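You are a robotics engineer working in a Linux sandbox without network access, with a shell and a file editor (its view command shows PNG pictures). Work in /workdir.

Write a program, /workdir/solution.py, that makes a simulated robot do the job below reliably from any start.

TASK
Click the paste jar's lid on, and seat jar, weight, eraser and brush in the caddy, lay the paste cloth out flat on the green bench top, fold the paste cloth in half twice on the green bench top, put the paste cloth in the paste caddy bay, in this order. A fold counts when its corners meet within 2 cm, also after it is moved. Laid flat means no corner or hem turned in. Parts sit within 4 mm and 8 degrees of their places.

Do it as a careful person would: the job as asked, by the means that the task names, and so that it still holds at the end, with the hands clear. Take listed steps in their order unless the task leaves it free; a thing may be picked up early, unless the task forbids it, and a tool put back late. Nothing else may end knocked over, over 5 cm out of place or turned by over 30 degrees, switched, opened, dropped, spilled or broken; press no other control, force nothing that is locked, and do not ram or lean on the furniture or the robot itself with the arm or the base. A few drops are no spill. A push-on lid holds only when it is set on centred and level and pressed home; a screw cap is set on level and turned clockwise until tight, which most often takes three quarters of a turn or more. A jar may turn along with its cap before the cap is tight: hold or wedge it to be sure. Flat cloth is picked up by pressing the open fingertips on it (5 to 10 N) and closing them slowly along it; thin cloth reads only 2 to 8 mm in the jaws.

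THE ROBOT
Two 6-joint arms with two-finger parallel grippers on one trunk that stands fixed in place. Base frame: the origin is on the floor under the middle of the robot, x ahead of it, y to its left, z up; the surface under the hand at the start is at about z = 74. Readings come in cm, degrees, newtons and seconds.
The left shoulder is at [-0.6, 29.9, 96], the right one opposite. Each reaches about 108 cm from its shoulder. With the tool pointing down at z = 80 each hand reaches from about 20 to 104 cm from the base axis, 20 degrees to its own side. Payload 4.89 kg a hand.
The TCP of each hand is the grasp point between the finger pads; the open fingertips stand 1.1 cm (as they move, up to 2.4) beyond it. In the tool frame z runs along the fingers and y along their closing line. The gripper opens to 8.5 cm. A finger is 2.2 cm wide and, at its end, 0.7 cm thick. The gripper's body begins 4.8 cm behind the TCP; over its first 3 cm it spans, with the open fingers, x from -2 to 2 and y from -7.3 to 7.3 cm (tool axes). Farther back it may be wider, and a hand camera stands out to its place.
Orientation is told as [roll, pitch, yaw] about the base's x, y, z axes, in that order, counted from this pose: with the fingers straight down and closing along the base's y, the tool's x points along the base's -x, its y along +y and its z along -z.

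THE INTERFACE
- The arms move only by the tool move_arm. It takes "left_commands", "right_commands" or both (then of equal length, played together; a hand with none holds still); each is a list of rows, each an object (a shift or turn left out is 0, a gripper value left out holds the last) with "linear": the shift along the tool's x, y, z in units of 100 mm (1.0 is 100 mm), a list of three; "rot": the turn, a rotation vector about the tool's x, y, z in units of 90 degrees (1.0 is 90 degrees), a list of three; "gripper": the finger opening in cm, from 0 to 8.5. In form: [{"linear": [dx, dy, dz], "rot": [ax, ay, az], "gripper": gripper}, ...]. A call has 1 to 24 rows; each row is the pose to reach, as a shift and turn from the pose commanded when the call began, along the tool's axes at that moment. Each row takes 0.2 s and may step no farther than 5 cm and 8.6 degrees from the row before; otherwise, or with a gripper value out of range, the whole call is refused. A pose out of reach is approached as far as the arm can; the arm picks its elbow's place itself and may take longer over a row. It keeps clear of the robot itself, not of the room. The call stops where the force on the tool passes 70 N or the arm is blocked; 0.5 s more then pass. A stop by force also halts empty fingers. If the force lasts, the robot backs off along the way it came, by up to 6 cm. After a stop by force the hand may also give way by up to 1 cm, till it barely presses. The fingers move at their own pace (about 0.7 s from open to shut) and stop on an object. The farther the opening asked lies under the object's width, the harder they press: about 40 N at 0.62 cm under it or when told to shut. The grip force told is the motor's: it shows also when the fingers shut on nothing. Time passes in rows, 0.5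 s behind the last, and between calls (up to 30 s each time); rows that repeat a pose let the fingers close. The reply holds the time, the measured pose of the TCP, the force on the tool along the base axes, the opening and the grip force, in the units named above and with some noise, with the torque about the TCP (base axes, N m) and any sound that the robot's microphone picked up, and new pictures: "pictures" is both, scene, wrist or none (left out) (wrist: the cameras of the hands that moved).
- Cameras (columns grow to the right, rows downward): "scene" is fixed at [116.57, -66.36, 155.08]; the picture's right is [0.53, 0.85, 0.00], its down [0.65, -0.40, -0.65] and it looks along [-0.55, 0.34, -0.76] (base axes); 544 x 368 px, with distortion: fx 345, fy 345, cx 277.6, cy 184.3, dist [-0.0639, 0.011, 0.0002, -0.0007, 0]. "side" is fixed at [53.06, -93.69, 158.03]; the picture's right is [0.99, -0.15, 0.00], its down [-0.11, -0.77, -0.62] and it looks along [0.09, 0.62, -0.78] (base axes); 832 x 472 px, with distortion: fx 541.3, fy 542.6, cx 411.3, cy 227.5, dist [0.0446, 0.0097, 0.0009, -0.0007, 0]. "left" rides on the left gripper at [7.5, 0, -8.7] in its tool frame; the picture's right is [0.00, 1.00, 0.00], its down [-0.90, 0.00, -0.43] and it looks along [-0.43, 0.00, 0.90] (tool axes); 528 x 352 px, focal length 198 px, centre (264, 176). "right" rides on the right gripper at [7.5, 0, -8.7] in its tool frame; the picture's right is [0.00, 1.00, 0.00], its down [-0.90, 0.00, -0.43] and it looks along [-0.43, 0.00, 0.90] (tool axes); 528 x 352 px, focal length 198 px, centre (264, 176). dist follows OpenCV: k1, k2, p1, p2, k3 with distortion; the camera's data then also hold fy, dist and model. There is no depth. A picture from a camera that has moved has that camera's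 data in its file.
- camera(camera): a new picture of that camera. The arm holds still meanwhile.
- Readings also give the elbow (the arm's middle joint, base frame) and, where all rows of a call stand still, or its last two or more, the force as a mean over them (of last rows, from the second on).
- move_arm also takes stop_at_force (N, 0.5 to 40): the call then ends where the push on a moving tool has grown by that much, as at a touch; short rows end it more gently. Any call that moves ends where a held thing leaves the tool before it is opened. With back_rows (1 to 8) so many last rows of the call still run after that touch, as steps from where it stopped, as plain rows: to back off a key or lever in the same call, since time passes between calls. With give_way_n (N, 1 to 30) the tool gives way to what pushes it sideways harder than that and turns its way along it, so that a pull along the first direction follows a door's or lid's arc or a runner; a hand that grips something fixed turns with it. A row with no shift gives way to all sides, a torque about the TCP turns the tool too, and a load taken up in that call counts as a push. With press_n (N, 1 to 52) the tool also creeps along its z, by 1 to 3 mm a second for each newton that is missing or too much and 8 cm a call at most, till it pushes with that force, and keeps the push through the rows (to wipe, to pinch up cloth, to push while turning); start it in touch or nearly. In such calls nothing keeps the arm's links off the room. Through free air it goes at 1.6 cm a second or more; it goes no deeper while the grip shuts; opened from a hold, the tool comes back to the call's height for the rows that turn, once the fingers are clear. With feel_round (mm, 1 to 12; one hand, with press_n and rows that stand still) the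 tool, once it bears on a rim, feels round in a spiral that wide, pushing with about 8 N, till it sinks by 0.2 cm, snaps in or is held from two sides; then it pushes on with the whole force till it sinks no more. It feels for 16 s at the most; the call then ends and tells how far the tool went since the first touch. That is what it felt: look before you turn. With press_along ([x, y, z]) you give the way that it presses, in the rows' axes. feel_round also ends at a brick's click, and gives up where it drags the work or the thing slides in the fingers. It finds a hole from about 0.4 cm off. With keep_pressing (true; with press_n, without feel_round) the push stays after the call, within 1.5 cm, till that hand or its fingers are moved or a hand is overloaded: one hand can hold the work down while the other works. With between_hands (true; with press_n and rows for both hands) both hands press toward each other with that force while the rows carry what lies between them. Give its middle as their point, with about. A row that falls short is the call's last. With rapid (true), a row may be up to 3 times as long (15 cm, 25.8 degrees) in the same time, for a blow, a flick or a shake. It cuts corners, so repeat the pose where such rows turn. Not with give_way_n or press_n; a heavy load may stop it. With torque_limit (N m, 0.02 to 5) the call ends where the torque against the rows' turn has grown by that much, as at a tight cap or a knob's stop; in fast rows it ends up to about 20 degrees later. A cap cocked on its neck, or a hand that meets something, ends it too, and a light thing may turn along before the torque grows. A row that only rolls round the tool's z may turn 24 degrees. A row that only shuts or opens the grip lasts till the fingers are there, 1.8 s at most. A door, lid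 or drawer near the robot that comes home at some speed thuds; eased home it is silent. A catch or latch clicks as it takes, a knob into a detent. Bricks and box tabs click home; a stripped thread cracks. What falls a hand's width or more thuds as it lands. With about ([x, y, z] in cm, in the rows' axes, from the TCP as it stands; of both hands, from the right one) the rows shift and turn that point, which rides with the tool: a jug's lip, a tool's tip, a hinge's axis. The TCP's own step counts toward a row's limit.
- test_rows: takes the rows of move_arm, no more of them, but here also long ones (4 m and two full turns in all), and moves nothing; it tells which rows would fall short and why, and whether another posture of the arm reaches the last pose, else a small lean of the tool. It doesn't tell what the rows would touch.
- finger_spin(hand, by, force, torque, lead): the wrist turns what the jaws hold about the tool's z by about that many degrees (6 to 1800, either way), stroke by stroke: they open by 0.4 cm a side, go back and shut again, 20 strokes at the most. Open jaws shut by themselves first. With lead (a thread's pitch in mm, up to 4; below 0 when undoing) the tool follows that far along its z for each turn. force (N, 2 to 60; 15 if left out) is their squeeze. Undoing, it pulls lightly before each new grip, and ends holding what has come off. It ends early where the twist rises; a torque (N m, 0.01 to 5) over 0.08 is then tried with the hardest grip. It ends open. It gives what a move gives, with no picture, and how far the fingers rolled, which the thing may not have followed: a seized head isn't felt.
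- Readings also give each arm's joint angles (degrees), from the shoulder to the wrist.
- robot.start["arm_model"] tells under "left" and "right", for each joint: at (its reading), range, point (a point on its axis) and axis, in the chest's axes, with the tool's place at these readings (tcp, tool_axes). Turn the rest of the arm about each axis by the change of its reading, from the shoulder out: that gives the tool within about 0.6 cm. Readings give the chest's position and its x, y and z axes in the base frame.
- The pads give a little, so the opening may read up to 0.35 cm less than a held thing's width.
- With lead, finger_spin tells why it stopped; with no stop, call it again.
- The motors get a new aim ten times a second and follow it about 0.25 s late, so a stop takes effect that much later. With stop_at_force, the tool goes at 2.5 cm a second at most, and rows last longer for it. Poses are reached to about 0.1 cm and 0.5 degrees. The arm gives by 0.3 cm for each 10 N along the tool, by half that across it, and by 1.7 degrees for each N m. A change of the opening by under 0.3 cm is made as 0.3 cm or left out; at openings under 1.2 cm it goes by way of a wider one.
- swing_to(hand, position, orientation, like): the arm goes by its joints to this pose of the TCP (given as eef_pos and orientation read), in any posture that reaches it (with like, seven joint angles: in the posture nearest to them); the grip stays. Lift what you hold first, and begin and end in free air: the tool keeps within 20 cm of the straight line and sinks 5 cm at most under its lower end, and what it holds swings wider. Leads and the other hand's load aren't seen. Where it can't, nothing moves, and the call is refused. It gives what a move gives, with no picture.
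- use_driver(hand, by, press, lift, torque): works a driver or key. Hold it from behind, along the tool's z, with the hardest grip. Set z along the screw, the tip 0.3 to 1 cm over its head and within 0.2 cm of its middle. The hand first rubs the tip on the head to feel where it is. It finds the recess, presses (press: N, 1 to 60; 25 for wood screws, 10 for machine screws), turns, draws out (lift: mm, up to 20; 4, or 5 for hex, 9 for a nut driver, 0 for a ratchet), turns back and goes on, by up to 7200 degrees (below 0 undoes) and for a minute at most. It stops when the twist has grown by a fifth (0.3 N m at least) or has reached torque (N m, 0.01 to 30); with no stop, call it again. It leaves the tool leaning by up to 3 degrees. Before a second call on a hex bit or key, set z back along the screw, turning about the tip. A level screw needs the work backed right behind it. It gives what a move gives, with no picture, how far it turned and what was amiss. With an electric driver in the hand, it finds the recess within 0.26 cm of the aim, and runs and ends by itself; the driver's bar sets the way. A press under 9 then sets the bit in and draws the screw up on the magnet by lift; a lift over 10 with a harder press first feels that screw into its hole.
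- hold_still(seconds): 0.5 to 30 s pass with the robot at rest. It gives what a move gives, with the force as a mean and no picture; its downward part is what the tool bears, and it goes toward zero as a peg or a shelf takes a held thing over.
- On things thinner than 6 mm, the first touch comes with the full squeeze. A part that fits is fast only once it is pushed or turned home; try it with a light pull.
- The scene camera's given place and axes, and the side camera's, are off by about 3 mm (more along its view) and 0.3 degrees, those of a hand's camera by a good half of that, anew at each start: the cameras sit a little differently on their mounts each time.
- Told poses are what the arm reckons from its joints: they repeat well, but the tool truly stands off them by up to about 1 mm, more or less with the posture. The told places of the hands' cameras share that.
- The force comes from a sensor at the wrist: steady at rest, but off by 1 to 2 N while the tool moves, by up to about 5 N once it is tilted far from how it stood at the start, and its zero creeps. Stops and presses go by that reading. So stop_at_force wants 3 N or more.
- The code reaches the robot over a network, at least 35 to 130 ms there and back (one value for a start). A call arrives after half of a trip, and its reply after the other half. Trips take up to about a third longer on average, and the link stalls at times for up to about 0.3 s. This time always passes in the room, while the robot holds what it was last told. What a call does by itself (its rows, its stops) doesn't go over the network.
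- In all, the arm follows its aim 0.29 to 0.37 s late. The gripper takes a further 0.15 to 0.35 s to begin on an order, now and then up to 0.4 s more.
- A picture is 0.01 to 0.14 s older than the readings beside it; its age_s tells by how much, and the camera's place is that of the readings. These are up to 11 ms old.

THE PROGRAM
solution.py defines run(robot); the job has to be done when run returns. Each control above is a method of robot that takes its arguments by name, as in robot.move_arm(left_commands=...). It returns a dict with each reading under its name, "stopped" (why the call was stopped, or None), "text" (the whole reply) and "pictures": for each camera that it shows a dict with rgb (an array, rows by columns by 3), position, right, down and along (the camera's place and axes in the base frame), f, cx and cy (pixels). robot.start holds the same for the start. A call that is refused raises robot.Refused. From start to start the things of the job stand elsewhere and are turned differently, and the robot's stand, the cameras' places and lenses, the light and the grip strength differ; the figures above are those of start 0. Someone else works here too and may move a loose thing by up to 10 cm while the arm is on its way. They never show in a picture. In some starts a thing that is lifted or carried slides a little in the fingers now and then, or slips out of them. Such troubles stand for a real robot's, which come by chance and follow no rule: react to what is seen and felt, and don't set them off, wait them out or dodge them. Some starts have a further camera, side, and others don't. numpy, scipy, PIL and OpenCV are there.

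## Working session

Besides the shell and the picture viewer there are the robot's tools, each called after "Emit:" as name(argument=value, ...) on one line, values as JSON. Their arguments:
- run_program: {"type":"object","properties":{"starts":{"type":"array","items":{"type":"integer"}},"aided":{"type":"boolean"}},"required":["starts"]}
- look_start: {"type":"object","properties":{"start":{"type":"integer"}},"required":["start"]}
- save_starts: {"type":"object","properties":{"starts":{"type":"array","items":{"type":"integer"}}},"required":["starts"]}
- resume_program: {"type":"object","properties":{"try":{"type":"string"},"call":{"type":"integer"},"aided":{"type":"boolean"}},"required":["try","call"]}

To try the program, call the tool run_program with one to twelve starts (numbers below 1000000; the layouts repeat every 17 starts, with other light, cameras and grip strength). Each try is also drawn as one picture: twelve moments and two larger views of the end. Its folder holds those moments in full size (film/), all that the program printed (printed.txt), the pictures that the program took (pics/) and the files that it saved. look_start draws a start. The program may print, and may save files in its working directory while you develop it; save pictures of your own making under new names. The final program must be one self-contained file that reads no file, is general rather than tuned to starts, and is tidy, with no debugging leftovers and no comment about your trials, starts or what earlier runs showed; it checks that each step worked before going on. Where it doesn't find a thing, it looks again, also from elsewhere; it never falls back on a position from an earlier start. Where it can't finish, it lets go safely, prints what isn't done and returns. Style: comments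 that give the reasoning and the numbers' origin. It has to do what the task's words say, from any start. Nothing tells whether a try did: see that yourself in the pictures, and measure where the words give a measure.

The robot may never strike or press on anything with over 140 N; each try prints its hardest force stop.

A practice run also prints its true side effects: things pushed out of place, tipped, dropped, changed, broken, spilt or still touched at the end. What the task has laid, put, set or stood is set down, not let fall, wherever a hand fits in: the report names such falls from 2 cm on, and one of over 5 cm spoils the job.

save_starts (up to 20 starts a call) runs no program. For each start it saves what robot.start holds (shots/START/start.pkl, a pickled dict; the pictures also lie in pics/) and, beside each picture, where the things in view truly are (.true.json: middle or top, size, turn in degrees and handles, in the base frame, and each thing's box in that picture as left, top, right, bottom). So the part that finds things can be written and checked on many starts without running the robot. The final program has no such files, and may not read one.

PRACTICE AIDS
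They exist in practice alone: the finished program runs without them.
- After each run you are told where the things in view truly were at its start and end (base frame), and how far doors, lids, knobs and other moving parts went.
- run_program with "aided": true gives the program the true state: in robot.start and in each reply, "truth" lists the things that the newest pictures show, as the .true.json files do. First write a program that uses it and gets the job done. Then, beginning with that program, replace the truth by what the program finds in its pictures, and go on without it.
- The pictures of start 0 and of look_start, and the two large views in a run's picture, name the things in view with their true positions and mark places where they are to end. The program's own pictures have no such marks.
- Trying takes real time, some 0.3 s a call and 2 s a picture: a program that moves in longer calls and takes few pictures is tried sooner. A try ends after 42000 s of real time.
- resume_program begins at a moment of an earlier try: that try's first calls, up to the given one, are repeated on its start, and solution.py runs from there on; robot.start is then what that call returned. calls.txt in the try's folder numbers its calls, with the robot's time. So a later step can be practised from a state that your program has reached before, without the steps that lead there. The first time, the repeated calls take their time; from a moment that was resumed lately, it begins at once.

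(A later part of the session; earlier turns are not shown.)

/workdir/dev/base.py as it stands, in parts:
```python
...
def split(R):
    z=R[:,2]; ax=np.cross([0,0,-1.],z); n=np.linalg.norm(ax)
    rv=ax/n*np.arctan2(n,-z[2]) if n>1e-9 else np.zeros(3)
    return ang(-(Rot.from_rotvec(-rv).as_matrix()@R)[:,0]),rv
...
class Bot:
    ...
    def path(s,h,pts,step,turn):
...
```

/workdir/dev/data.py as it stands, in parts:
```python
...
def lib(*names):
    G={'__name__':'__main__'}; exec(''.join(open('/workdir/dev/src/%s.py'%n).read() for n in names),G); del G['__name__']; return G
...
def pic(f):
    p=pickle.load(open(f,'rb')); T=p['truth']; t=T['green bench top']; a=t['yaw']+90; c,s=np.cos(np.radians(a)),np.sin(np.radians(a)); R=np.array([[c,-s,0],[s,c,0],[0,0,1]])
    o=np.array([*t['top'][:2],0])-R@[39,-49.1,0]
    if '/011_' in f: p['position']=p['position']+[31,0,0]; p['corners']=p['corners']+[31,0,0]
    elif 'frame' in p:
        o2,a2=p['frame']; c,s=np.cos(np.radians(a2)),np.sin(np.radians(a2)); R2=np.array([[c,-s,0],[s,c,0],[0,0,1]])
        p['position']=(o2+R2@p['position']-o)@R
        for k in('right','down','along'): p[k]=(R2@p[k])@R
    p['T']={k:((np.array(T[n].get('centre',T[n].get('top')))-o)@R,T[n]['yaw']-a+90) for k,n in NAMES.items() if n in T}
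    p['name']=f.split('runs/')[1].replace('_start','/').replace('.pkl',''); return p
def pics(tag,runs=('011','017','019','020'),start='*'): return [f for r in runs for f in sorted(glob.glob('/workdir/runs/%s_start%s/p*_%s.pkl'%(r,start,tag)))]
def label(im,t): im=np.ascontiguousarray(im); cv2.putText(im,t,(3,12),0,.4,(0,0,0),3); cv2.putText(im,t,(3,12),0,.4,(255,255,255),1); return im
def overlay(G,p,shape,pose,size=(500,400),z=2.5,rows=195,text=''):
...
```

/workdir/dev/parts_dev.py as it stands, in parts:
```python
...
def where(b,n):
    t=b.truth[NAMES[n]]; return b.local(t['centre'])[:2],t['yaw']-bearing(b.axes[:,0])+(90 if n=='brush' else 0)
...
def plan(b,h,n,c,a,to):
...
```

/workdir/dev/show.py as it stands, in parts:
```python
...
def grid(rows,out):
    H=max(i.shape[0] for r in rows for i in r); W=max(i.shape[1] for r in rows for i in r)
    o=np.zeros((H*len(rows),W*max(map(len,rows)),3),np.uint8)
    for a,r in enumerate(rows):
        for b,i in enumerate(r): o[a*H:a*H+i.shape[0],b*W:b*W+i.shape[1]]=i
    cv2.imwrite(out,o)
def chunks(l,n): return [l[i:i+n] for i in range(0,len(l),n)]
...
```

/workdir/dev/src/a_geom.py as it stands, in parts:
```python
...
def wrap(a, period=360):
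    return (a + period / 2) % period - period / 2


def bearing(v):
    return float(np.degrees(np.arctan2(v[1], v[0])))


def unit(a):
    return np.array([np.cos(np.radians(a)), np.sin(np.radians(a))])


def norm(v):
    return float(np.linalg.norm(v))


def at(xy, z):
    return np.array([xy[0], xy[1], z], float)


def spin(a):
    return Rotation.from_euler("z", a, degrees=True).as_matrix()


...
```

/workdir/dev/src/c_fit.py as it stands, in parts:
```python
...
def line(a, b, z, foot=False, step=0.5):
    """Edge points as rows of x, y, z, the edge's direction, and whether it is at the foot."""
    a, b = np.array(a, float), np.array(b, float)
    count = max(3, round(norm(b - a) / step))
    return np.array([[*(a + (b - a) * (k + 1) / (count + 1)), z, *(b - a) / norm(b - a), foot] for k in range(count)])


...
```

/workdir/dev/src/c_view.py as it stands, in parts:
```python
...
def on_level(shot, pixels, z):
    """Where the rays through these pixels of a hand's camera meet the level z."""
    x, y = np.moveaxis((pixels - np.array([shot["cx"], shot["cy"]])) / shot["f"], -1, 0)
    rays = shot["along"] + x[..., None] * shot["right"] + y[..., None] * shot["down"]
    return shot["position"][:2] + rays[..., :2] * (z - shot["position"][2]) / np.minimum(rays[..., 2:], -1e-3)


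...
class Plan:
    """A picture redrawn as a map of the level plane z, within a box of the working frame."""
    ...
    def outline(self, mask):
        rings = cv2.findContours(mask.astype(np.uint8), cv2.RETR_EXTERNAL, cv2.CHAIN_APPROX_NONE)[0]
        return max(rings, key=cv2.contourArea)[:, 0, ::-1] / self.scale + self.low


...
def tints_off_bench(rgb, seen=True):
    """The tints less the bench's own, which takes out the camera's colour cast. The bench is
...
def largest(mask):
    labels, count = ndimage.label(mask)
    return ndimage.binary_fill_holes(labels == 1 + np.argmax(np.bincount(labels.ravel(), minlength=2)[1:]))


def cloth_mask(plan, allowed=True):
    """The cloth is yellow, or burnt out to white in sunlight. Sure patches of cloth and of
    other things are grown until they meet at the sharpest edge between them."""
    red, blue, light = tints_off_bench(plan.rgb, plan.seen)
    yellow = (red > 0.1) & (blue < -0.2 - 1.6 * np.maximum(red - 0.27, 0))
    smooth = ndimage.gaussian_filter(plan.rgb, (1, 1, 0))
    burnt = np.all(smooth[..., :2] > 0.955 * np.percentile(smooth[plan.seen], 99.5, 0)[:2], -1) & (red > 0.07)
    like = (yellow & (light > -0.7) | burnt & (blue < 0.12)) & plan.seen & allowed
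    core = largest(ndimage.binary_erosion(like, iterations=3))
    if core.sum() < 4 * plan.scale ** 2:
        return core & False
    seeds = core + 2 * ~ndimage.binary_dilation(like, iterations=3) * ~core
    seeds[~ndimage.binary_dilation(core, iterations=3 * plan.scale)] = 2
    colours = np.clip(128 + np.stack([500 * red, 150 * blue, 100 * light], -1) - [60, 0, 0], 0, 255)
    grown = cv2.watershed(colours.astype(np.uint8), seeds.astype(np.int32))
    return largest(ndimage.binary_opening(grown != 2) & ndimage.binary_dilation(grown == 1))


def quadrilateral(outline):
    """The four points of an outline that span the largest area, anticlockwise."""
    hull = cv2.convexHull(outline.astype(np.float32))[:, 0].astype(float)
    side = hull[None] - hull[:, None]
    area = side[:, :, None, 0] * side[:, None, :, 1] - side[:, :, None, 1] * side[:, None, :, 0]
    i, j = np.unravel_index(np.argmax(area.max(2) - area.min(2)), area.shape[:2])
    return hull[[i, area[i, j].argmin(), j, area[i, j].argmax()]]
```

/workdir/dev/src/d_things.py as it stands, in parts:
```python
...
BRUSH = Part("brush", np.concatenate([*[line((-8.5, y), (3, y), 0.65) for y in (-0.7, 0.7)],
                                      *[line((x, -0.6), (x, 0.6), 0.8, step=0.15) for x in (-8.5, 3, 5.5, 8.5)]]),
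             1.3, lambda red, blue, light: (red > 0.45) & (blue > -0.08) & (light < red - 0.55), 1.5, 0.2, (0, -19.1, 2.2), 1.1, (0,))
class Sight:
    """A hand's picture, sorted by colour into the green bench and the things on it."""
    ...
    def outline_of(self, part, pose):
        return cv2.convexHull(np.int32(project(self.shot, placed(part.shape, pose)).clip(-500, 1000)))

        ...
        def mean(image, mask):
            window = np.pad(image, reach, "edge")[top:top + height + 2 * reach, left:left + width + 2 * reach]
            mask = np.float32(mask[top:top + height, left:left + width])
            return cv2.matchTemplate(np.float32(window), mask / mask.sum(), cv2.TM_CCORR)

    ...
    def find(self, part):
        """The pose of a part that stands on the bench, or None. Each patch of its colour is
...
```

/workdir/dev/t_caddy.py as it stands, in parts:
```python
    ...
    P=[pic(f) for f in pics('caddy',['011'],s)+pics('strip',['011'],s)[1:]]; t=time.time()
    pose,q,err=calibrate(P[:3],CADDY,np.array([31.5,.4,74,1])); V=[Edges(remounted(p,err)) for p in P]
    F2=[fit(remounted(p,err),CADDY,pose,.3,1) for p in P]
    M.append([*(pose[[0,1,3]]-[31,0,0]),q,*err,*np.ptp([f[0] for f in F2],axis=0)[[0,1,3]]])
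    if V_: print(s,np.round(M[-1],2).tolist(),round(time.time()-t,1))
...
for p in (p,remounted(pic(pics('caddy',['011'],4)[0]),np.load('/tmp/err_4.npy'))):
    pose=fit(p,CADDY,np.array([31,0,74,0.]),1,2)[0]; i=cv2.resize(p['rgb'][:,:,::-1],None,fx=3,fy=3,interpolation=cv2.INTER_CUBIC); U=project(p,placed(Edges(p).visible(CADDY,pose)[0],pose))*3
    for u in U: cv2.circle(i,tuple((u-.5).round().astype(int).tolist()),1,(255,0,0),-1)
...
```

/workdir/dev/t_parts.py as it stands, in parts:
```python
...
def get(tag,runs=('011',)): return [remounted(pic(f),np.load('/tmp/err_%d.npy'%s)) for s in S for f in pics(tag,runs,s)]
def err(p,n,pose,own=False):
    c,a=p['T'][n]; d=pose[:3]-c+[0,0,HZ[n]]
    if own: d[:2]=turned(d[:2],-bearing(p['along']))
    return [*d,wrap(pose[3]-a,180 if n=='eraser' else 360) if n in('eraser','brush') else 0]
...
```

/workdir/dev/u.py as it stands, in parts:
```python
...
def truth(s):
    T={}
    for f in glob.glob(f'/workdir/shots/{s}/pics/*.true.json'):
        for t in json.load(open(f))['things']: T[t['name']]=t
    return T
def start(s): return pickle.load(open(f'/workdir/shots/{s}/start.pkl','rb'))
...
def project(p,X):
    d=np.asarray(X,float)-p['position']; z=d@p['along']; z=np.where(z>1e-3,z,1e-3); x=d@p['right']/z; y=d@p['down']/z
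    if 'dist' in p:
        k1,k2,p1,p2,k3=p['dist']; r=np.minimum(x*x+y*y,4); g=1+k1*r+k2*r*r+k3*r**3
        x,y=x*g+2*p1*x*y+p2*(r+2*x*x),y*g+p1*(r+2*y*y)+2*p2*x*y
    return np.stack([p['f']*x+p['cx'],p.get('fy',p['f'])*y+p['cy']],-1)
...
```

View /workdir/dev/m1.png

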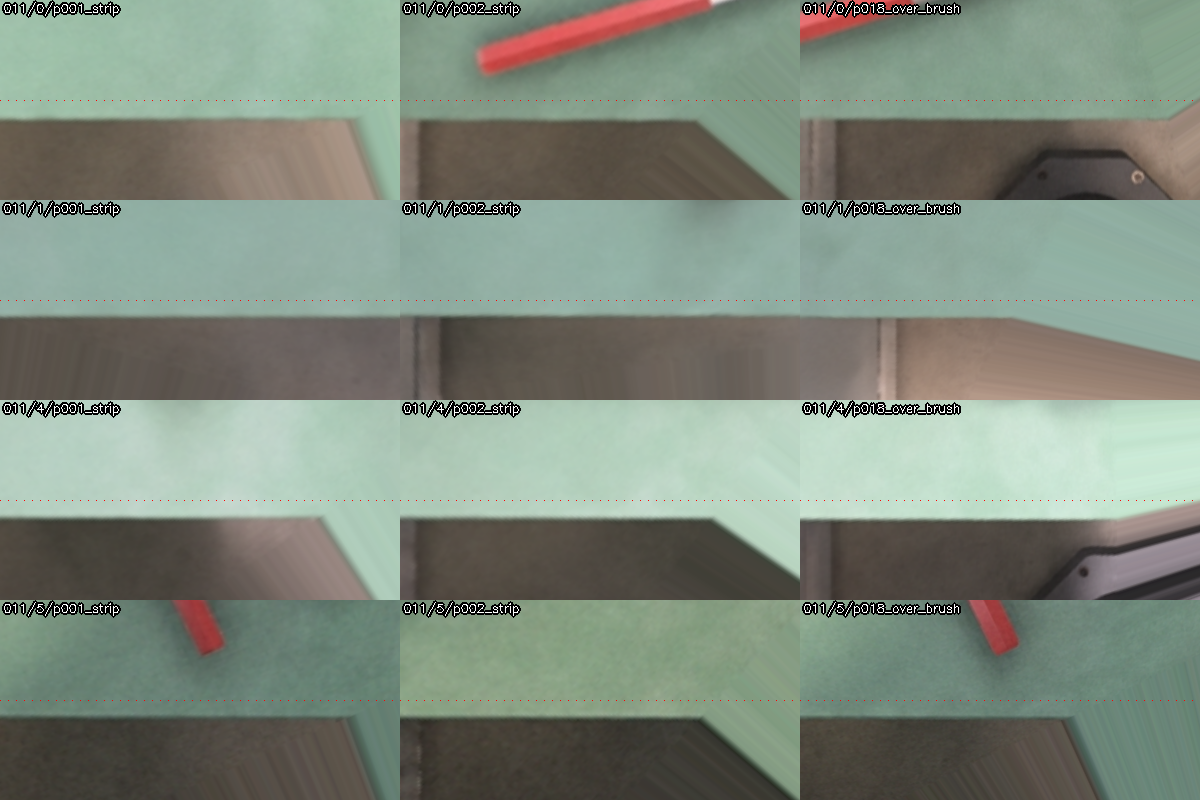

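```bash
cd /workdir
grep -h '^bite' runs/020_start*/log.txt | cut -c1-110 | head -30
sed -i 's/R@\[39,-49.1,0\]/R@[40,-49.1,0]/; s/\[31,0,0\]/[32,0,0]/g' dev/data.py
python - <<'E'
import re
s=open('/workdir/dev/data.py').read()
s=s.replace("""        for k in('right','down','along'): p[k]=(R2@p[k])@R
""","""        for k in('right','down','along'): p[k]=(R2@p[k])@R
        if 'corners' in p: p['corners']=(o2+p['corners']@R2.T-o)@R
    else:
        p['position']=p['position']+[1,0,0]; p['corners']=p['corners']+[1,0,0]
""")
open('/workdir/dev/data.py','w').write(s)
E
cat > /tmp/a.py <<'E'
import sys,time; sys.path.insert(0,'dev')
from data import *
import u
G=lib('a_geom','c_view','c_fit','d_things'); globals().update(G); np.set_printoptions(legacy='1.25',suppress=True)
ims=[]
for s in (0,1,2,3,4,5,8,9,10,11,12,13):
    f=pics('tray',['020'],s)
    if not f: continue
    p=pic(f[0]); pl=Plan(p,(14,-52),(52,-16),75,8); im=np.uint8(pl.rgb.clip(0,255))[...,::-1].copy()
    m=cloth_mask(Plan(p,(14,-52),(52,-16),75,8)); im[m^ndimage.binary_erosion(m)]=(200,0,0)
    for i,q in enumerate(p['corners']):
        q=on_level(p,project(p,q),75); cv2.circle(im,tuple(((q-pl.low)*8)[::-1].astype(int).tolist()),3,(0,0,255),-1)
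    ims.append(label(im[::-1,::-1],p['name']+str(p['position'].round())))
for s in (6,7,14,15,16):
    st=u.start(s); p=dict(st['pictures']['side']); T=u.truth(s); b=T['paste caddy bay']; R=spin(b['yaw']+90); o=at(b['top'],0)-R@[32,0,0]
    p['position']=(np.array(p['position'])-o)@R
    for k in('right','down','along'): p[k]=np.array(p[k])@R
    pl=Plan(p,(14,-52),(52,-16),75,8); im=np.uint8(pl.rgb.clip(0,255))[...,::-1].copy(); C=(np.array(T['paste cloth']['own_corners'])-o)@R; print(s,C.round(1).tolist())
    for q in C: cv2.circle(im,tuple(((q[:2]-pl.low)*8)[::-1].astype(int).tolist()),3,(0,0,255),-1)
    ims.append(label(im[::-1,::-1],str(s)))
grid(chunks(ims,6),'dev/m1.png')
E
python /tmp/a.py
```

```text
bite t 58.6 right [ -3.2 -71.3  75.5] 90 [60.  0.] F [-9.3, -1.8, -0.9] w 0.37
bite t 58.6 left [ -2.9 -49.3  75.5] -90 [60.  0.] F [-3.8, -0.3, 4.7] w 0.17
bite t 64.2 right [ -2.9 -68.5  75.5] 90 [60.  0.] F [-2.4, -0.3, 2.3] w 0.23
bite t 64.2 left [ -2.9 -49.9  75.4] -90 [60. -0.] F [-3.1, -1.8, -1.5] w 0.2
bite t 126.3 right [ -2.9 -71.7  75.7] 90 [60. -0.] F [-0.5, -0.9, 3.4] w 0.16
bite t 126.3 left [ -2.8 -49.3  75.5] -90 [60.  0.] F [-0.9, -2.8, -2.2] w 0.16
bite t 181.5 right [ -2.8 -72.3  75.7] 90 [60.  0.] F [0.5, -0.2, 4.1] w 0.16
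bite t 181.5 left [ -2.9 -49.5  75.4] -90 [60.  0.] F [-3.1, -2.2, -1.8] w 0.16
bite t 224.8 right [ -2.8 -72.   75.6] -90 [60. -0.] F [-3.1, 0.6, 1.0] w 0.23
bite t 263.6 left [ -2.8 -51.1  75.8] -90 [61. -0.] F [1.0, -3.2, 3.4] w 0.44
bite t 60.4 right [ -2.9 -72.1  75.7] 90 [60.  0.] F [-2.1, -1.4, 5.6] w 0.21
bite t 60.4 left [ -2.8 -50.3  75.6] -90 [60.  0.] F [0.7, -1.1, 2.4] w 0.15
bite t 113.1 right [ -3.  -72.3  75.4] 90 [60.  0.] F [-4.9, -1.5, -0.1] w 0.21
bite t 113.1 left [ -2.8 -49.7  75.7] -90 [60.  0.] F [0.7, -1.1, 4.2] w 0.15
bite t 154.1 right [ -2.8 -71.4  75.7] -90 [60.  0.] F [-3.2, -1.6, 4.6] w 0.29
bite t 189.2 left [ -2.7 -48.6  75.9] -90 [61. -0.] F [1.1, -0.7, 7.6] w 0.4
bite t 160.8 right [ -3.1 -45.2  75.4] 45 [ 42. -42.] F [-6.2, 13.1, 1.9] w 0.16
bite t 160.8 left [ -3.2 -23.   75.3] -124 [ 49. -33.] F [-1.1, 9.3, 0.3] w 0.16
bite t 214.5 right [ -3.1 -45.4  75.3] 45 [ 42. -42.] F [-6.2, 14.7, 1.4] w 0.16
bite t 214.5 left [ -3.2 -22.8  75.4] -124 [ 49. -33.] F [-2.9, 11.8, -0.5] w 0.16
bite t 63.1 right [ -3.1 -72.9  75.8] 90 [60.  0.] F [-10.8, -1.0, 4.5] w 0.24
bite t 63.1 left [ -3.  -50.7  75.4] -90 [60. -0.] F [-6.2, 0.0, 1.0] w 0.2
bite t 59.0 right [ -2.8 -72.5  75.5] 90 [60. -0.] F [1.3, 1.1, -1.2] w 0.92
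bite t 59.0 left [ -3.  -50.1  75.4] -90 [60.  0.] F [-0.6, 4.5, 0.6] w 0.17
bite t 191.9 right [ -3.1 -44.1  75.6] 70 [ 56. -20.] F [-1.7, 8.0, -5.5] w 0.21
bite t 191.9 left [ -3.  -21.7  75.5] -105 [ 58. -15.] F [-0.5, -1.1, -2.3] w 1.08
bite t 252.6 right [ -3.1 -45.9  75.5] 70 [ 56. -21.] F [-0.1, 6.7, -6.9] w 0.87
bite t 252.6 left [ -3.  -23.   75.7] -105 [ 58. -16.] F [0.1, -1.0, 1.5] w 0.21
bite t 163.7 right [ -3.1 -41.9  75.7] 60 [ 52. -30.] F [-3.0, 3.9, 5.5] w 0.24
bite t 163.7 left [ -3.2 -23.   75.3] -112 [ 55. -23.] F [-4.2, 5.5, 0.5] w 0.2
6 [[25.8, -35.3, 74.5], [19.1, -43.3, 74.1], [42.9, -42.3, 74.5], [39.8, -25.9, 74.6]]
7 [[25.6, -35.9, 75.4], [19.8, -38.0, 77.8], [42.6, -45.0, 74.5], [41.1, -29.4, 74.5]]
14 [[27.8, -33.7, 74.5], [26.8, -44.3, 74.5], [36.0, -44.5, 74.5], [41.3, -30.0, 74.5]]
15 [[26.5, -30.3, 74.8], [22.9, -42.0, 74.1], [38.3, -44.5, 75.3], [42.3, -32.2, 74.5]]
16 [[30.1, -29.3, 74.5], [28.2, -44.0, 74.5], [45.5, -42.4, 77.0], [42.8, -31.2, 74.1]]
```

View /workdir/dev/m1.png

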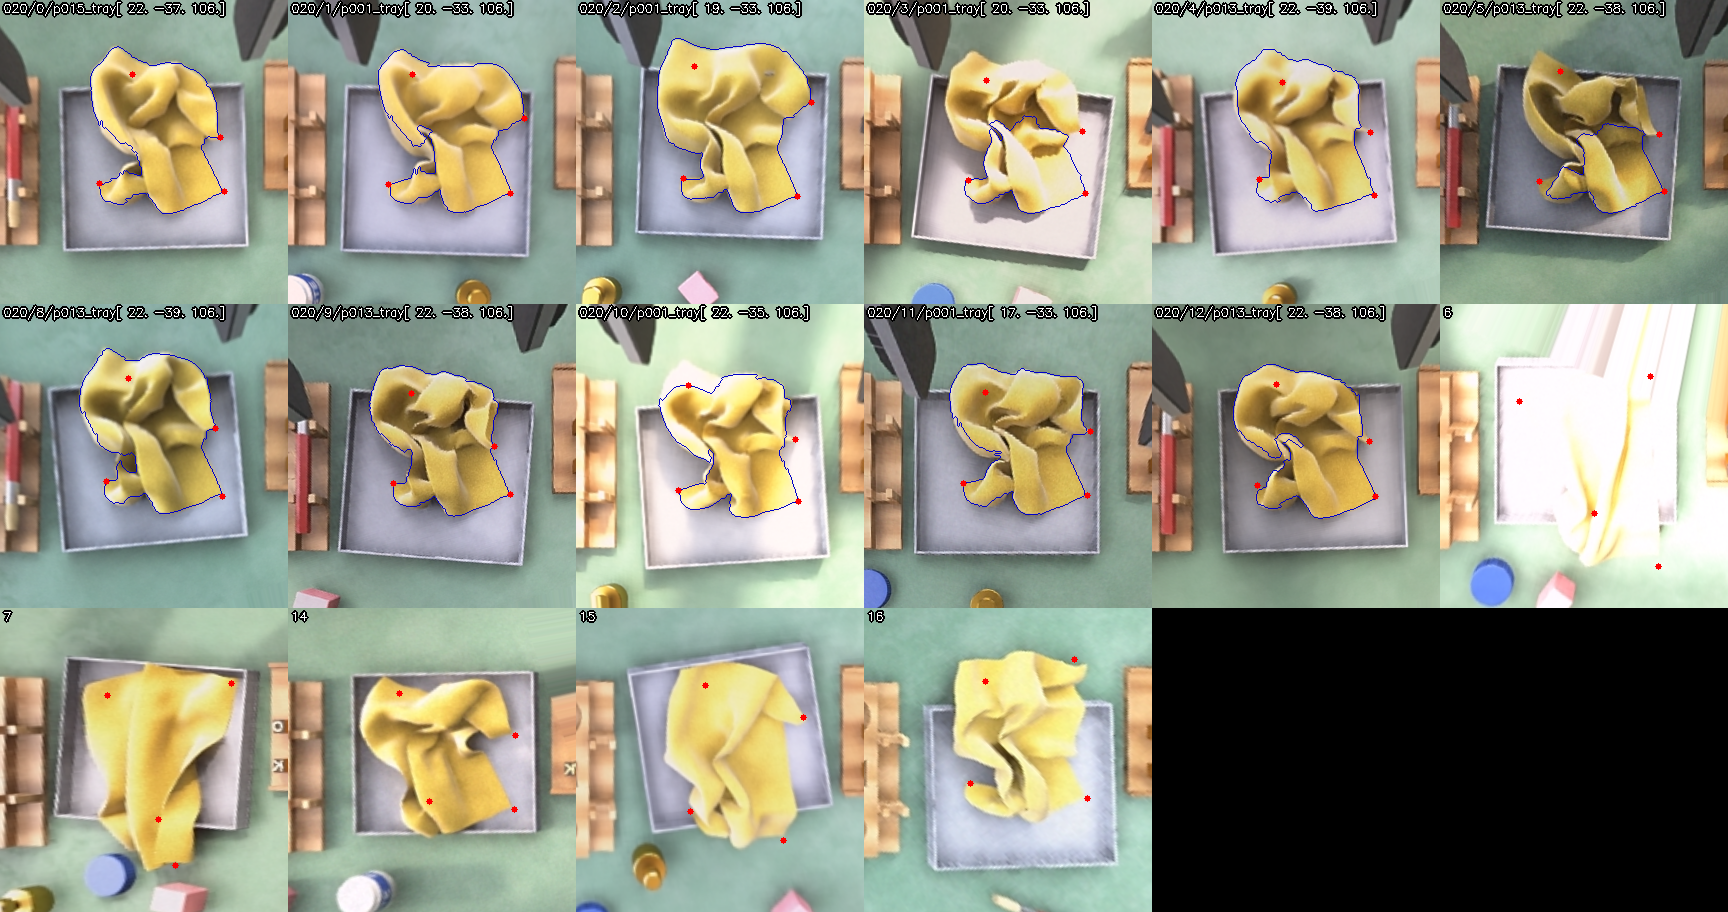

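```bash
cd /workdir; cat > /tmp/new2.py <<'E'
def corners_of(outline, arm=4.5):
    """Places where an outline turns like a corner of the cloth: two straight hems at a right
    angle. Each comes as (flaw, point, bearing of the diagonal), the likeliest first."""
    way = np.append(0, np.cumsum(np.linalg.norm(np.diff(outline, axis=0), axis=1)))
    ring = np.stack([np.interp(np.arange(0, way[-1], 0.25), way, c) for c in outline.T], -1)
    steps, found = np.arange(3, round(4 * arm)), []
    for k, point in enumerate(ring):
        hems = [ring.take(k + way * steps, 0, mode="wrap") for way in (1, -1)]
        fits = [np.linalg.svd(hem - hem.mean(0), full_matrices=False) for hem in hems]
        a, b = (fit[2][0] * np.sign(fit[2][0] @ (hem[-1] - hem[0])) for fit, hem in zip(fits, hems))
        angle = wrap(bearing(b) - bearing(a))
        if 55 < abs(angle) < 125:
            corner = hems[0].mean(0) + a * np.linalg.solve(np.stack([a, -b], 1), hems[1].mean(0) - hems[0].mean(0))[0]
            inside = cv2.pointPolygonTest(np.float32(ring), tuple(corner + 2 * (a + b)), False) > 0
            flaw = sum(fit[1][1] for fit in fits) + abs(abs(angle) - 90) / 25 + norm(corner - point)
            found += [(flaw, corner, bearing(a + b))] * inside
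    best = []
    for corner in sorted(found, key=lambda corner: corner[0]):
        best += [corner] * all(norm(corner[1] - other[1]) > 3 for other in best)
    return best
E
cat > /tmp/a.py <<'E'
import sys,time; sys.path.insert(0,'dev')
from data import *
import u
G=lib('a_geom','c_view','c_fit','d_things'); exec(open('/tmp/new2.py').read(),G); globals().update(G); np.set_printoptions(legacy='1.25',suppress=True)
ims=[]
for f in pics('tray',['020','019','017']):
    p=pic(f); pl=Plan(p,(10,-58),(62,-14),74.6); m=cloth_mask(pl); o=pl.outline(m); t=time.time(); C=corners_of(o)
    pose,q=fit(p,TRAY,np.array([*o.mean(0),74,0]),8,10,rows=350); c,a=p['T']['tray']
    print(p['name'],'area',round(m.sum()/25),[(round(c[0],1),np.linalg.norm(p['corners'][:,:2]-c[1],axis=1).min().round(1),round(c[2])) for c in C[:3]],(pose-[*c[:2],74,a])[[0,1,3]].round(1),round(q,2),round(time.time()-t,1))
E
python /tmp/a.py
```

```text
020/0/p015_tray area 249 [(0.6, 0.2, 72), (1.0, 4.0, -173), (1.8, 8.1, -14)] [-0.2 -0.1 -0.5] 0.44 0.7
020/0/p016_tray area 247 [(0.7, 0.1, 71), (0.9, 4.3, -174), (1.8, 8.4, -20)] [-0.2 -0.2 -0.2] 0.43 0.6
020/1/p001_tray area 257 [(0.5, 0.2, 70), (1.2, 3.6, -170), (1.3, 1.8, 67)] [-0.2 -0.3  0.3] 0.55 0.6
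020/10/p001_tray area 203 [(0.7, 0.1, 66), (1.3, 1.2, -152), (1.5, 4.6, -75)] [-0.3 -0.2 -0.2] 0.5 0.6
020/11/p001_tray area 141 [(1.0, 8.3, 130), (1.8, 4.4, -156), (2.9, 5.3, -82)] [-0.1 -0.  -0. ] 0.48 0.4
020/12/p013_tray area 245 [(0.8, 0.4, 70), (1.8, 8.1, -17), (2.2, 7.6, -68)] [-0.3 -0.3 -0.3] 0.52 0.5
020/12/p014_tray area 247 [(0.7, 0.4, 69), (1.8, 5.0, -121), (1.9, 8.1, -19)] [-0.3 -0.3  0.2] 0.55 0.5
020/2/p001_tray area 313 [(0.5, 0.1, 68), (0.7, 5.5, -158), (1.7, 2.2, 78)] [-0.2 -0.2  0.1] 0.49 0.5
020/3/p001_tray area 135 [(1.7, 3.8, 41), (1.9, 6.6, -124), (2.0, 4.0, -12)] [-0.   0.1  0. ] 0.53 0.6
020/4/p013_tray area 144 [(0.5, 0.3, 67), (1.9, 8.2, 136), (1.9, 7.4, -13)] [ 0.2 -0.3  0.5] 0.44 0.6
020/4/p014_tray area 235 [(0.6, 0.1, 66), (1.8, 7.5, 126), (1.9, 5.8, -115)] [ 0.1 -0.2  0.1] 0.43 0.5
020/5/p013_tray area 107 [(0.6, 0.2, 73), (1.7, 2.4, 132), (1.8, 7.8, -135)] [-0.1  0.  -0.2] 0.62 0.5
020/5/p014_tray area 100 [(0.5, 0.1, 70), (1.6, 2.2, 139), (1.8, 8.3, -16)] [-0.1  0.  -0.3] 0.58 0.5
020/8/p013_tray area 248 [(0.5, 0.4, 70), (1.1, 4.8, -164), (1.9, 8.2, -23)] [ 0.1 -0.1  0.1] 0.48 0.5
020/8/p014_tray area 282 [(0.6, 0.4, 68), (1.6, 5.3, -164), (1.8, 8.0, -21)] [0.2 0.  0.5] 0.51 0.5
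020/9/p013_tray area 238 [(0.5, 0.1, 70), (1.3, 4.9, -143), (1.8, 8.1, -14)] [-0.2 -0.1 -0.3] 0.48 0.6
020/9/p014_tray area 237 [(0.6, 0.1, 69), (1.9, 8.2, -15), (1.9, 5.0, -127)] [-0.2 -0.2 -0.1] 0.45 0.5
019/0/p013_tray area 250 [(0.6, 0.2, 71), (0.8, 4.0, -174), (1.8, 8.1, -15)] [-0.4 -0.1 -0.8] 0.4 0.5
019/0/p014_tray area 243 [(0.7, 0.1, 72), (1.0, 4.1, -173), (1.7, 8.1, -15)] [-0.2 -0.1 -0.3] 0.47 0.5
019/1/p001_tray area 257 [(0.6, 0.1, 70), (1.2, 3.6, -170), (1.6, 8.0, -19)] [-0.2 -0.3  0.4] 0.56 0.5
019/10/p001_tray area 207 [(0.6, 0.1, 66), (1.0, 4.6, -82), (1.5, 7.9, -27)] [ 0.  -0.2 -0.3] 0.5 0.5
019/11/p001_tray area 143 [(1.0, 8.4, 131), (1.8, 4.4, -160), (2.7, 4.6, -4)] [0.5 0.8 7.7] 0.29 0.4
019/12/p013_tray area 249 [(0.8, 0.4, 69), (1.8, 8.1, -17), (2.1, 7.7, -67)] [-0.3 -0.2 -0.3] 0.51 0.5
019/12/p014_tray area 245 [(0.7, 0.3, 70), (1.7, 8.2, -20), (2.3, 7.5, -64)] [-0.3 -0.3 -0.1] 0.56 0.5
019/13/p013_tray area 267 [(0.6, 0.4, 69), (1.9, 3.8, -170), (1.9, 8.2, -15)] [ 0.   0.2 -0.2] 0.53 0.5
019/13/p014_tray area 267 [(0.5, 0.4, 69), (2.0, 8.2, -17), (2.3, 5.2, -120)] [-0.   0.2  0.2] 0.5 0.5
019/2/p001_tray area 312 [(0.5, 0.0, 68), (0.8, 5.4, -159), (1.6, 7.9, -25)] [-0.3 -0.2 -0. ] 0.49 0.5
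019/3/p001_tray area 130 [(1.2, 3.4, 124), (1.9, 4.0, -4), (2.3, 5.6, -8)] [-0.1  0.1  0. ] 0.53 0.6
019/4/p013_tray area 249 [(0.6, 0.3, 67), (1.8, 4.5, -174), (2.4, 3.8, -21)] [ 0.2 -0.2  0.4] 0.47 0.5
019/4/p014_tray area 241 [(0.4, 0.3, 65), (1.9, 7.3, 126), (2.1, 5.6, -117)] [ 0.1 -0.2 -0.2] 0.45 0.5
019/5/p013_tray area 111 [(0.7, 0.2, 73), (1.5, 2.6, 135), (2.0, 8.4, -18)] [-0.1  0.  -0.2] 0.59 0.6
019/5/p014_tray area 103 [(0.6, 0.1, 72), (1.8, 2.2, 132), (1.9, 8.5, -19)] [-0.1  0.1 -0.5] 0.59 0.5
019/8/p013_tray area 277 [(0.6, 0.4, 70), (1.1, 5.1, -163), (2.1, 8.2, -19)] [ 0.1 -0.   0.2] 0.49 0.5
019/8/p014_tray area 275 [(0.6, 0.5, 68), (1.6, 5.3, -165), (1.7, 7.9, -22)] [0.2 0.  0.2] 0.52 0.5
019/9/p013_tray area 239 [(0.6, 0.1, 70), (1.7, 4.8, -138), (1.9, 8.2, -14)] [-0.1 -0.1 -0.3] 0.4 0.6
019/9/p014_tray area 241 [(0.4, 0.1, 70), (1.7, 5.1, -125), (1.7, 8.2, -15)] [-0.1 -0.1  0.2] 0.5 0.5
017/0/p013_tray area 253 [(0.6, 0.1, 71), (0.9, 3.9, -171), (1.8, 8.0, -11)] [-0.2 -0.1 -0.6] 0.49 0.6
017/0/p014_tray area 249 [(0.5, 0.2, 71), (1.0, 4.1, -171), (1.9, 8.3, -17)] [-0.2 -0.1 -0.6] 0.46 0.5
017/1/p001_tray area 257 [(0.5, 0.2, 70), (1.3, 3.4, -176), (1.7, 8.0, -21)] [-0.2 -0.3  0.3] 0.56 0.7
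017/10/p015_tray area 193 [(0.8, 0.0, 64), (2.2, 8.1, -34), (2.3, 6.6, 113)] [ 0.  -0.1 -0.3] 0.55 0.6
017/11/p001_tray area 245 [(0.5, 0.1, 70), (1.2, 8.4, 133), (1.9, 8.6, -24)] [-0.1  0.  -0. ] 0.48 0.5
017/12/p013_tray area 246 [(0.6, 0.3, 71), (1.8, 7.9, -15), (2.2, 6.9, 123)] [-0.2 -0.3 -0.3] 0.59 0.6
017/12/p014_tray area 250 [(0.6, 0.4, 70), (1.5, 8.0, -17), (2.6, 3.3, -176)] [-0.3 -0.3  0. ] 0.6 0.6
017/13/p013_tray area 264 [(0.5, 0.3, 68), (1.5, 3.7, -168), (1.9, 8.3, -15)] [ 0.   0.2 -0.3] 0.54 0.6
017/13/p014_tray area 263 [(0.5, 0.4, 69), (1.9, 8.3, -18), (2.1, 3.3, -167)] [0.1 0.2 0.1] 0.48 0.5
017/2/p013_tray area 313 [(0.7, 0.2, 72), (0.8, 5.5, -158), (1.7, 2.1, 77)] [-0.2 -0.2 -0.1] 0.5 0.6
017/3/p001_tray area 112 [(2.3, 0.6, 73), (2.3, 1.7, 135), (2.6, 5.0, 5)] [-0.1  0.1  0.1] 0.52 0.6
017/4/p013_tray area 135 [(0.5, 0.3, 67), (2.1, 7.2, -13), (2.3, 5.7, -139)] [ 0.2 -0.1  0.3] 0.45 0.6
017/4/p014_tray area 236 [(0.6, 0.3, 66), (1.8, 7.3, 126), (2.0, 8.0, -21)] [ 0.1 -0.1 -0. ] 0.46 0.7
017/5/p013_tray area 110 [(0.5, 0.1, 72), (2.0, 8.3, -14), (2.4, 2.4, 133)] [-0.4  0.  -0.2] 0.57 0.6
017/5/p014_tray area 170 [(0.5, 0.0, 70), (0.9, 4.7, -160), (1.6, 6.9, 127)] [-0.4 -0.   0.3] 0.58 0.6
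017/8/p013_tray area 266 [(0.4, 0.5, 70), (0.9, 5.0, -163), (1.7, 8.2, -16)] [ 0.2 -0.1  0.2] 0.48 0.6
017/8/p014_tray area 275 [(0.5, 0.5, 69), (1.2, 5.1, -160), (1.9, 8.3, -20)] [-0.1 -0.1  0. ] 0.38 0.5
017/9/p013_tray area 237 [(0.5, 0.1, 71), (1.9, 4.6, -140), (2.0, 8.1, -13)] [-0.1 -0.1 -0.4] 0.54 0.8
017/9/p014_tray area 240 [(0.5, 0.1, 70), (1.9, 4.6, -132), (2.0, 8.0, 119)] [-0.2 -0.2  0.1] 0.46 0.5
```

```bash
cd /workdir; python - <<'E'
s=open('dev/src/c_view.py').read()
a=s.index('def cloth_mask'); b=s.index('def quadrilateral')
new='''def cloth_mask(plan):
    """The cloth is yellow, or burnt out to white in sunlight. Sure patches of cloth and of
    other things are grown until they meet at the sharpest edge between them. Beyond the bench's
    edge only light patches count, as the floor may be brown."""
    red, blue, light = tints_off_bench(plan.rgb, plan.seen)
    yellow = (red > 0.1) & (blue < -0.2 - 1.6 * np.maximum(red - 0.27, 0)) & (light > np.where(plan.x < 0.5, -0.7, -1.4))
    smooth = ndimage.gaussian_filter(plan.rgb, (1, 1, 0))
    burnt = np.all(smooth[..., :2] > 0.955 * np.percentile(smooth[plan.seen], 99.5, 0)[:2], -1) & (red > 0.07)
    like = (yellow | burnt & (blue < 0.12)) & plan.seen
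    core = ndimage.binary_erosion(like, iterations=3)
    core = ndimage.binary_fill_holes(core & largest(ndimage.binary_dilation(core, iterations=6)))
    if core.sum() < 4 * plan.scale ** 2:
        return core & False
    seeds = core + 2 * ~ndimage.binary_dilation(like, iterations=3) * ~core
    seeds[~ndimage.binary_dilation(core, iterations=3 * plan.scale)] = 2
    colours = np.clip(128 + np.stack([500 * red, 150 * blue, 100 * light], -1) - [60, 0, 0], 0, 255)
    grown = cv2.watershed(colours.astype(np.uint8), seeds.astype(np.int32))
    return largest(ndimage.binary_opening(grown != 2) & ndimage.binary_dilation(grown == 1))


'''
s=s[:a]+new+open('/tmp/new2.py').read()+'\n\n'
open('dev/src/c_view.py','w').write(s)
E
cat > dev/t_cloth.py <<'E'
import sys,time; sys.path.insert(0,'dev')
from data import *
G=lib('a_geom','c_view','c_fit','d_things'); globals().update(G); np.set_printoptions(legacy='1.25',suppress=True)
def draw(p,half=21,k=1.0,z=74.3,extra=''):
    c=p['corners'].mean(0); pl=Plan(p,(max(c[0]-half,-6),c[1]-half),(max(c[0]-half,-6)+2*half,c[1]+half),z); m=cloth_mask(pl); im=np.uint8(pl.rgb.clip(0,255))[...,::-1].copy()
    im[m^ndimage.binary_erosion(m)]=(200,0,0); px=lambda q:tuple(((q[:2]-pl.low)*5)[::-1].astype(int).tolist())
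    for q in p['corners']: cv2.circle(im,px(on_level(p,project(p,q),z)),2,(0,0,255),-1)
    if m.any():
        for c in corners_of(pl.outline(m))[:4]:
            if c[0]<1.1: cv2.line(im,px(c[1]),px(c[1]+4*unit(c[2])),(0,0,0),1)
    return label(cv2.resize(im[::-1,::-1],None,fx=k,fy=k,interpolation=cv2.INTER_AREA),p['name']+extra)
if __name__=='__main__':
    F=[f for t in sys.argv[2].split(',') for f in pics(t,sys.argv[1].split(','))]
    grid(chunks([draw(pic(f)) for f in F[:48]],8),'dev/m1.png')
E
python dev/t_cloth.py 020 tray,laid,relaid
```

```text
(no output)
```

View /workdir/dev/m1.png

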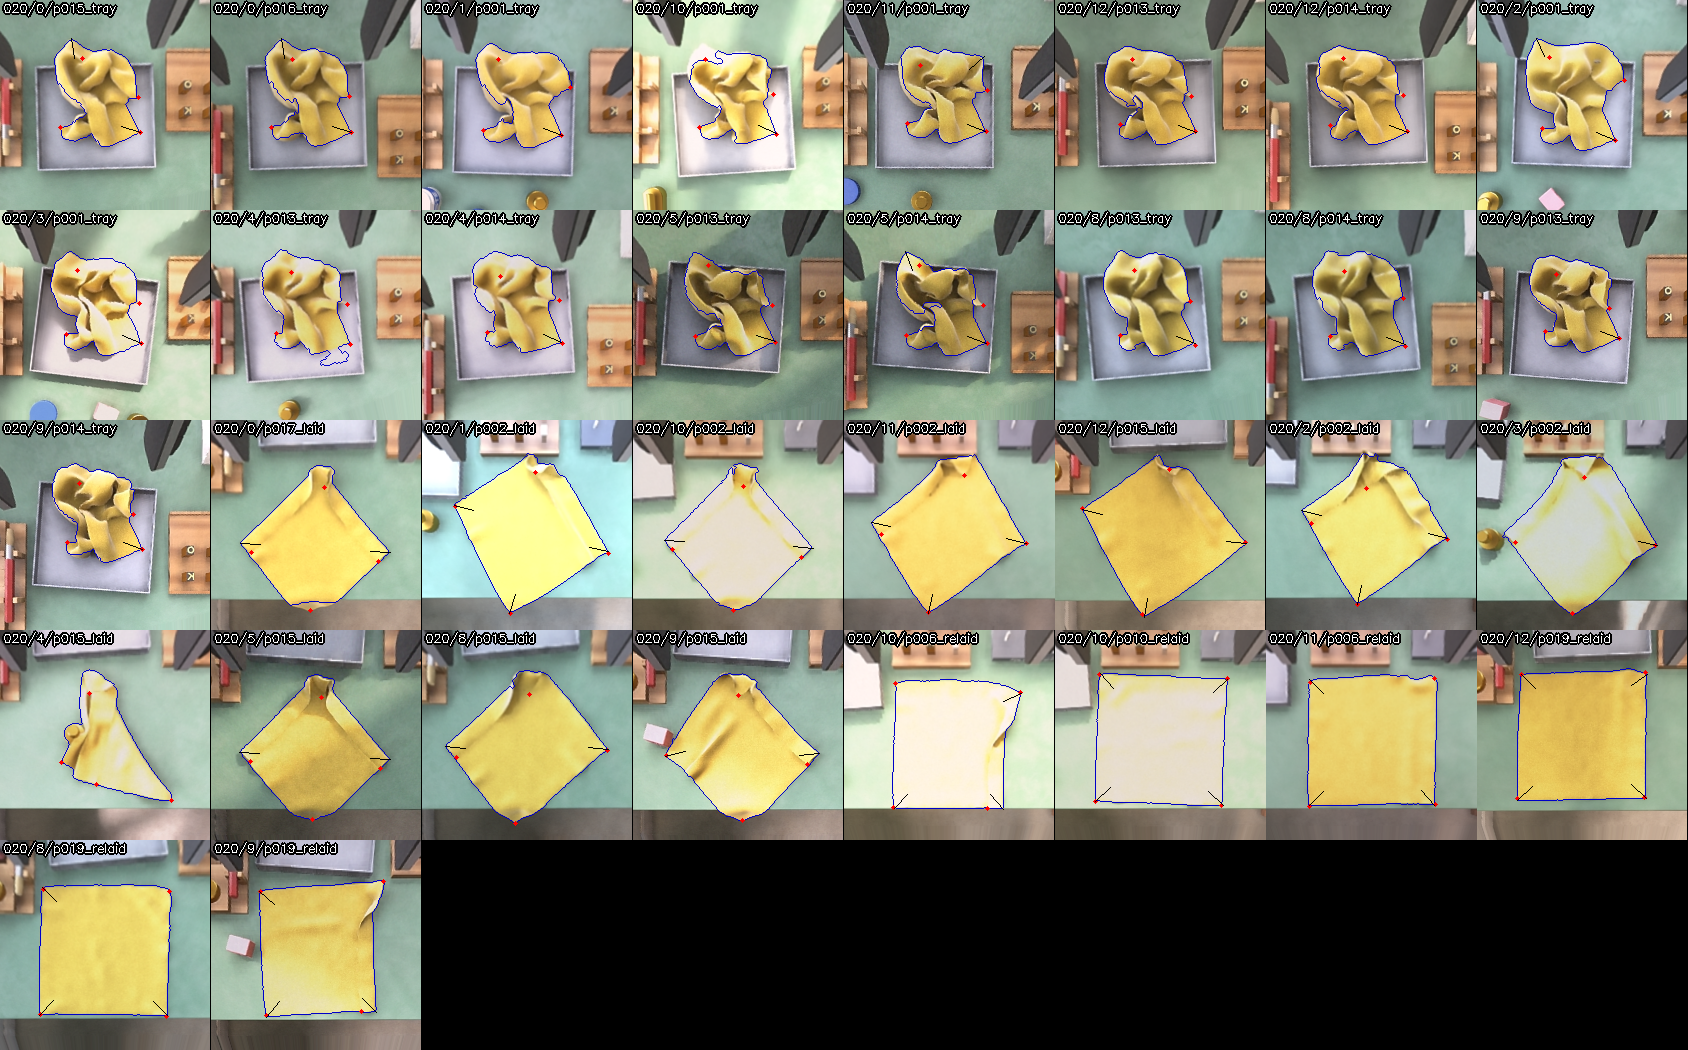

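```bash
cd /workdir; cat > /tmp/a.py <<'E'
import sys,time; sys.path.insert(0,'dev')
from data import *
G=lib('a_geom','c_view','c_fit','d_things'); globals().update(G); np.set_printoptions(legacy='1.25',suppress=True)
for f in pics('tray',['020'],4)[:1]+pics('tray',['020'],10)+pics('tray',['020'],3)+pics('laid',['020'],10)+pics('relaid',['020'],10)+pics('laid',['020'],3)+pics('laid',['020'],1)+pics('fold2',['020'],10):
    p=pic(f); c=p['corners'].mean(0); pl=Plan(p,(max(c[0]-21,-6),c[1]-21),(c[0]+21,c[1]+21),74.3); red,blue,light=tints_off_bench(pl.rgb,pl.seen); sm=ndimage.gaussian_filter(pl.rgb,(1,1,0))
    W=np.percentile(sm[pl.seen],99.5,0); burnt=np.all(sm[...,:2]>.955*W[:2],-1)&(red>.07)&(blue<.12)&(blue>-.2)
    yl=(red>.1)&(blue<-.2-1.6*np.maximum(red-.27,0))
    print(p['name'],'W',W.round(),'img',np.percentile(p['rgb'].reshape(-1,3),99.9,0),'n',burnt.sum()//25,yl.sum()//25,np.median(sm[burnt],0).round(),'blue',np.percentile(blue[burnt],[10,50,90]).round(2) if burnt.any() else '','light',np.median(light[burnt]).round(2),'yellow',np.percentile(sm[yl],80,0).round() if yl.any() else '')
E
python /tmp/a.py 2>/dev/null
```

```text
020/4/p013_tray W [229. 220. 225.] img [238.    230.    234.145] n 65 218 [226. 217. 218.] blue [-0.15  0.07  0.12] light 0.07 yellow [226. 209. 129.]
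020/10/p001_tray W [256. 254. 247.] img [255. 255. 252.] n 58 190 [255. 246. 214.] blue [-0.14  0.02  0.1 ] light 0.14 yellow [254. 232. 135.]
020/3/p001_tray W [244. 232. 226.] img [255. 244. 240.] n 109 159 [241. 230. 194.] blue [-0.14 -0.03  0.1 ] light 0.08 yellow [240. 214. 137.]
020/10/p002_laid W [233. 223. 220.] img [243. 228. 223.] n 409 49 [232. 222. 204.] blue [-0.02  0.07  0.09] light 0.03 yellow [231. 219. 142.]
020/10/p006_relaid W [256. 245. 241.] img [255. 250. 245.] n 545 8 [255. 244. 223.] blue [-0.05  0.06  0.08] light 0.03 yellow [254. 243. 166.]
020/10/p010_relaid W [233. 222. 219.] img [242. 228. 222.] n 610 19 [231. 221. 202.] blue [-0.05  0.06  0.08] light 0.02 yellow [232. 222. 155.]
020/3/p002_laid W [209. 214. 222.] img [221. 219. 227.] n 385 188 [207. 212. 198.] blue [-0.14  0.03  0.08] light 0.16 yellow [207. 211. 147.]
020/1/p002_laid W [256. 256. 256.] img [255. 255. 255.] n 46 559 [256. 256. 256.] blue [-0.01 -0.   -0.  ] light 0.08 yellow [256. 256. 160.]
020/10/p023_fold2 W [255. 244. 240.] img [255. 249. 244.] n 122 30 [254. 242. 223.] blue [-0.12  0.06  0.11] light 0.07 yellow [253. 242. 162.]
```

```bash
cd /workdir; python - <<'E'
s=open('dev/src/c_view.py').read()
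s=s.replace('def cloth_mask(plan):','def cloth_mask(plan, in_tray=False):')
s=s.replace('''    edge only light patches count, as the floor may be brown."""''','''    edge only light patches count, as the floor may be brown; in the tray white isn't sure, as
    that burns out too."""''')
s=s.replace("core = ndimage.binary_erosion(like, iterations=3)\n","core = ndimage.binary_erosion(like & yellow if in_tray else like, iterations=3)\n")
open('dev/src/c_view.py','w').write(s)
s=open('dev/src/d_things.py').read()
open('dev/src/d_things.py','w').write(s)
E
sed -i 's/\[31.5,.4,74,1\]/[32.5,.4,74,1]/; s/\[31,0,0\]/[32,0,0]/; s/\[31,0,74,0.\]/[32,0,74,0.]/' dev/t_caddy.py
cat > /tmp/a.py <<'E'
import sys,time; sys.path.insert(0,'dev')
from t_parts import *
ims=[]
for p in get('strip')+get('over_brush',('011','019')):
    c,a=p['T']['brush']; u=project(p,c)
    if not(25<u[0]<503 and 20<u[1]<180): continue
    s=Sight(p); pose=s.find(BRUSH); e=err(p,'brush',pose) if pose is not None else None
    if e is None or norm(e[:2])>.4 or abs(e[3])>3:
        im=p['rgb'][:195,:,::-1].copy(); im2=im.copy(); im2[s.things]=(0,0,0); im2[BRUSH.colour(*s.tints)]=(0,0,255)
        if pose is not None: cv2.polylines(im,[s.outline_of(BRUSH,pose)],True,(255,0,0))
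        x=int(np.clip(u[0]-130,0,268)); ims.append(label(np.vstack([im[:,x:x+260],im2[:,x:x+260]]),p['name'][4:]+str(BRUSH.share)))
grid(chunks(ims[:12],6),'dev/m1.png'); print(len(ims))
E
python /tmp/a.py
```

```text
15
```

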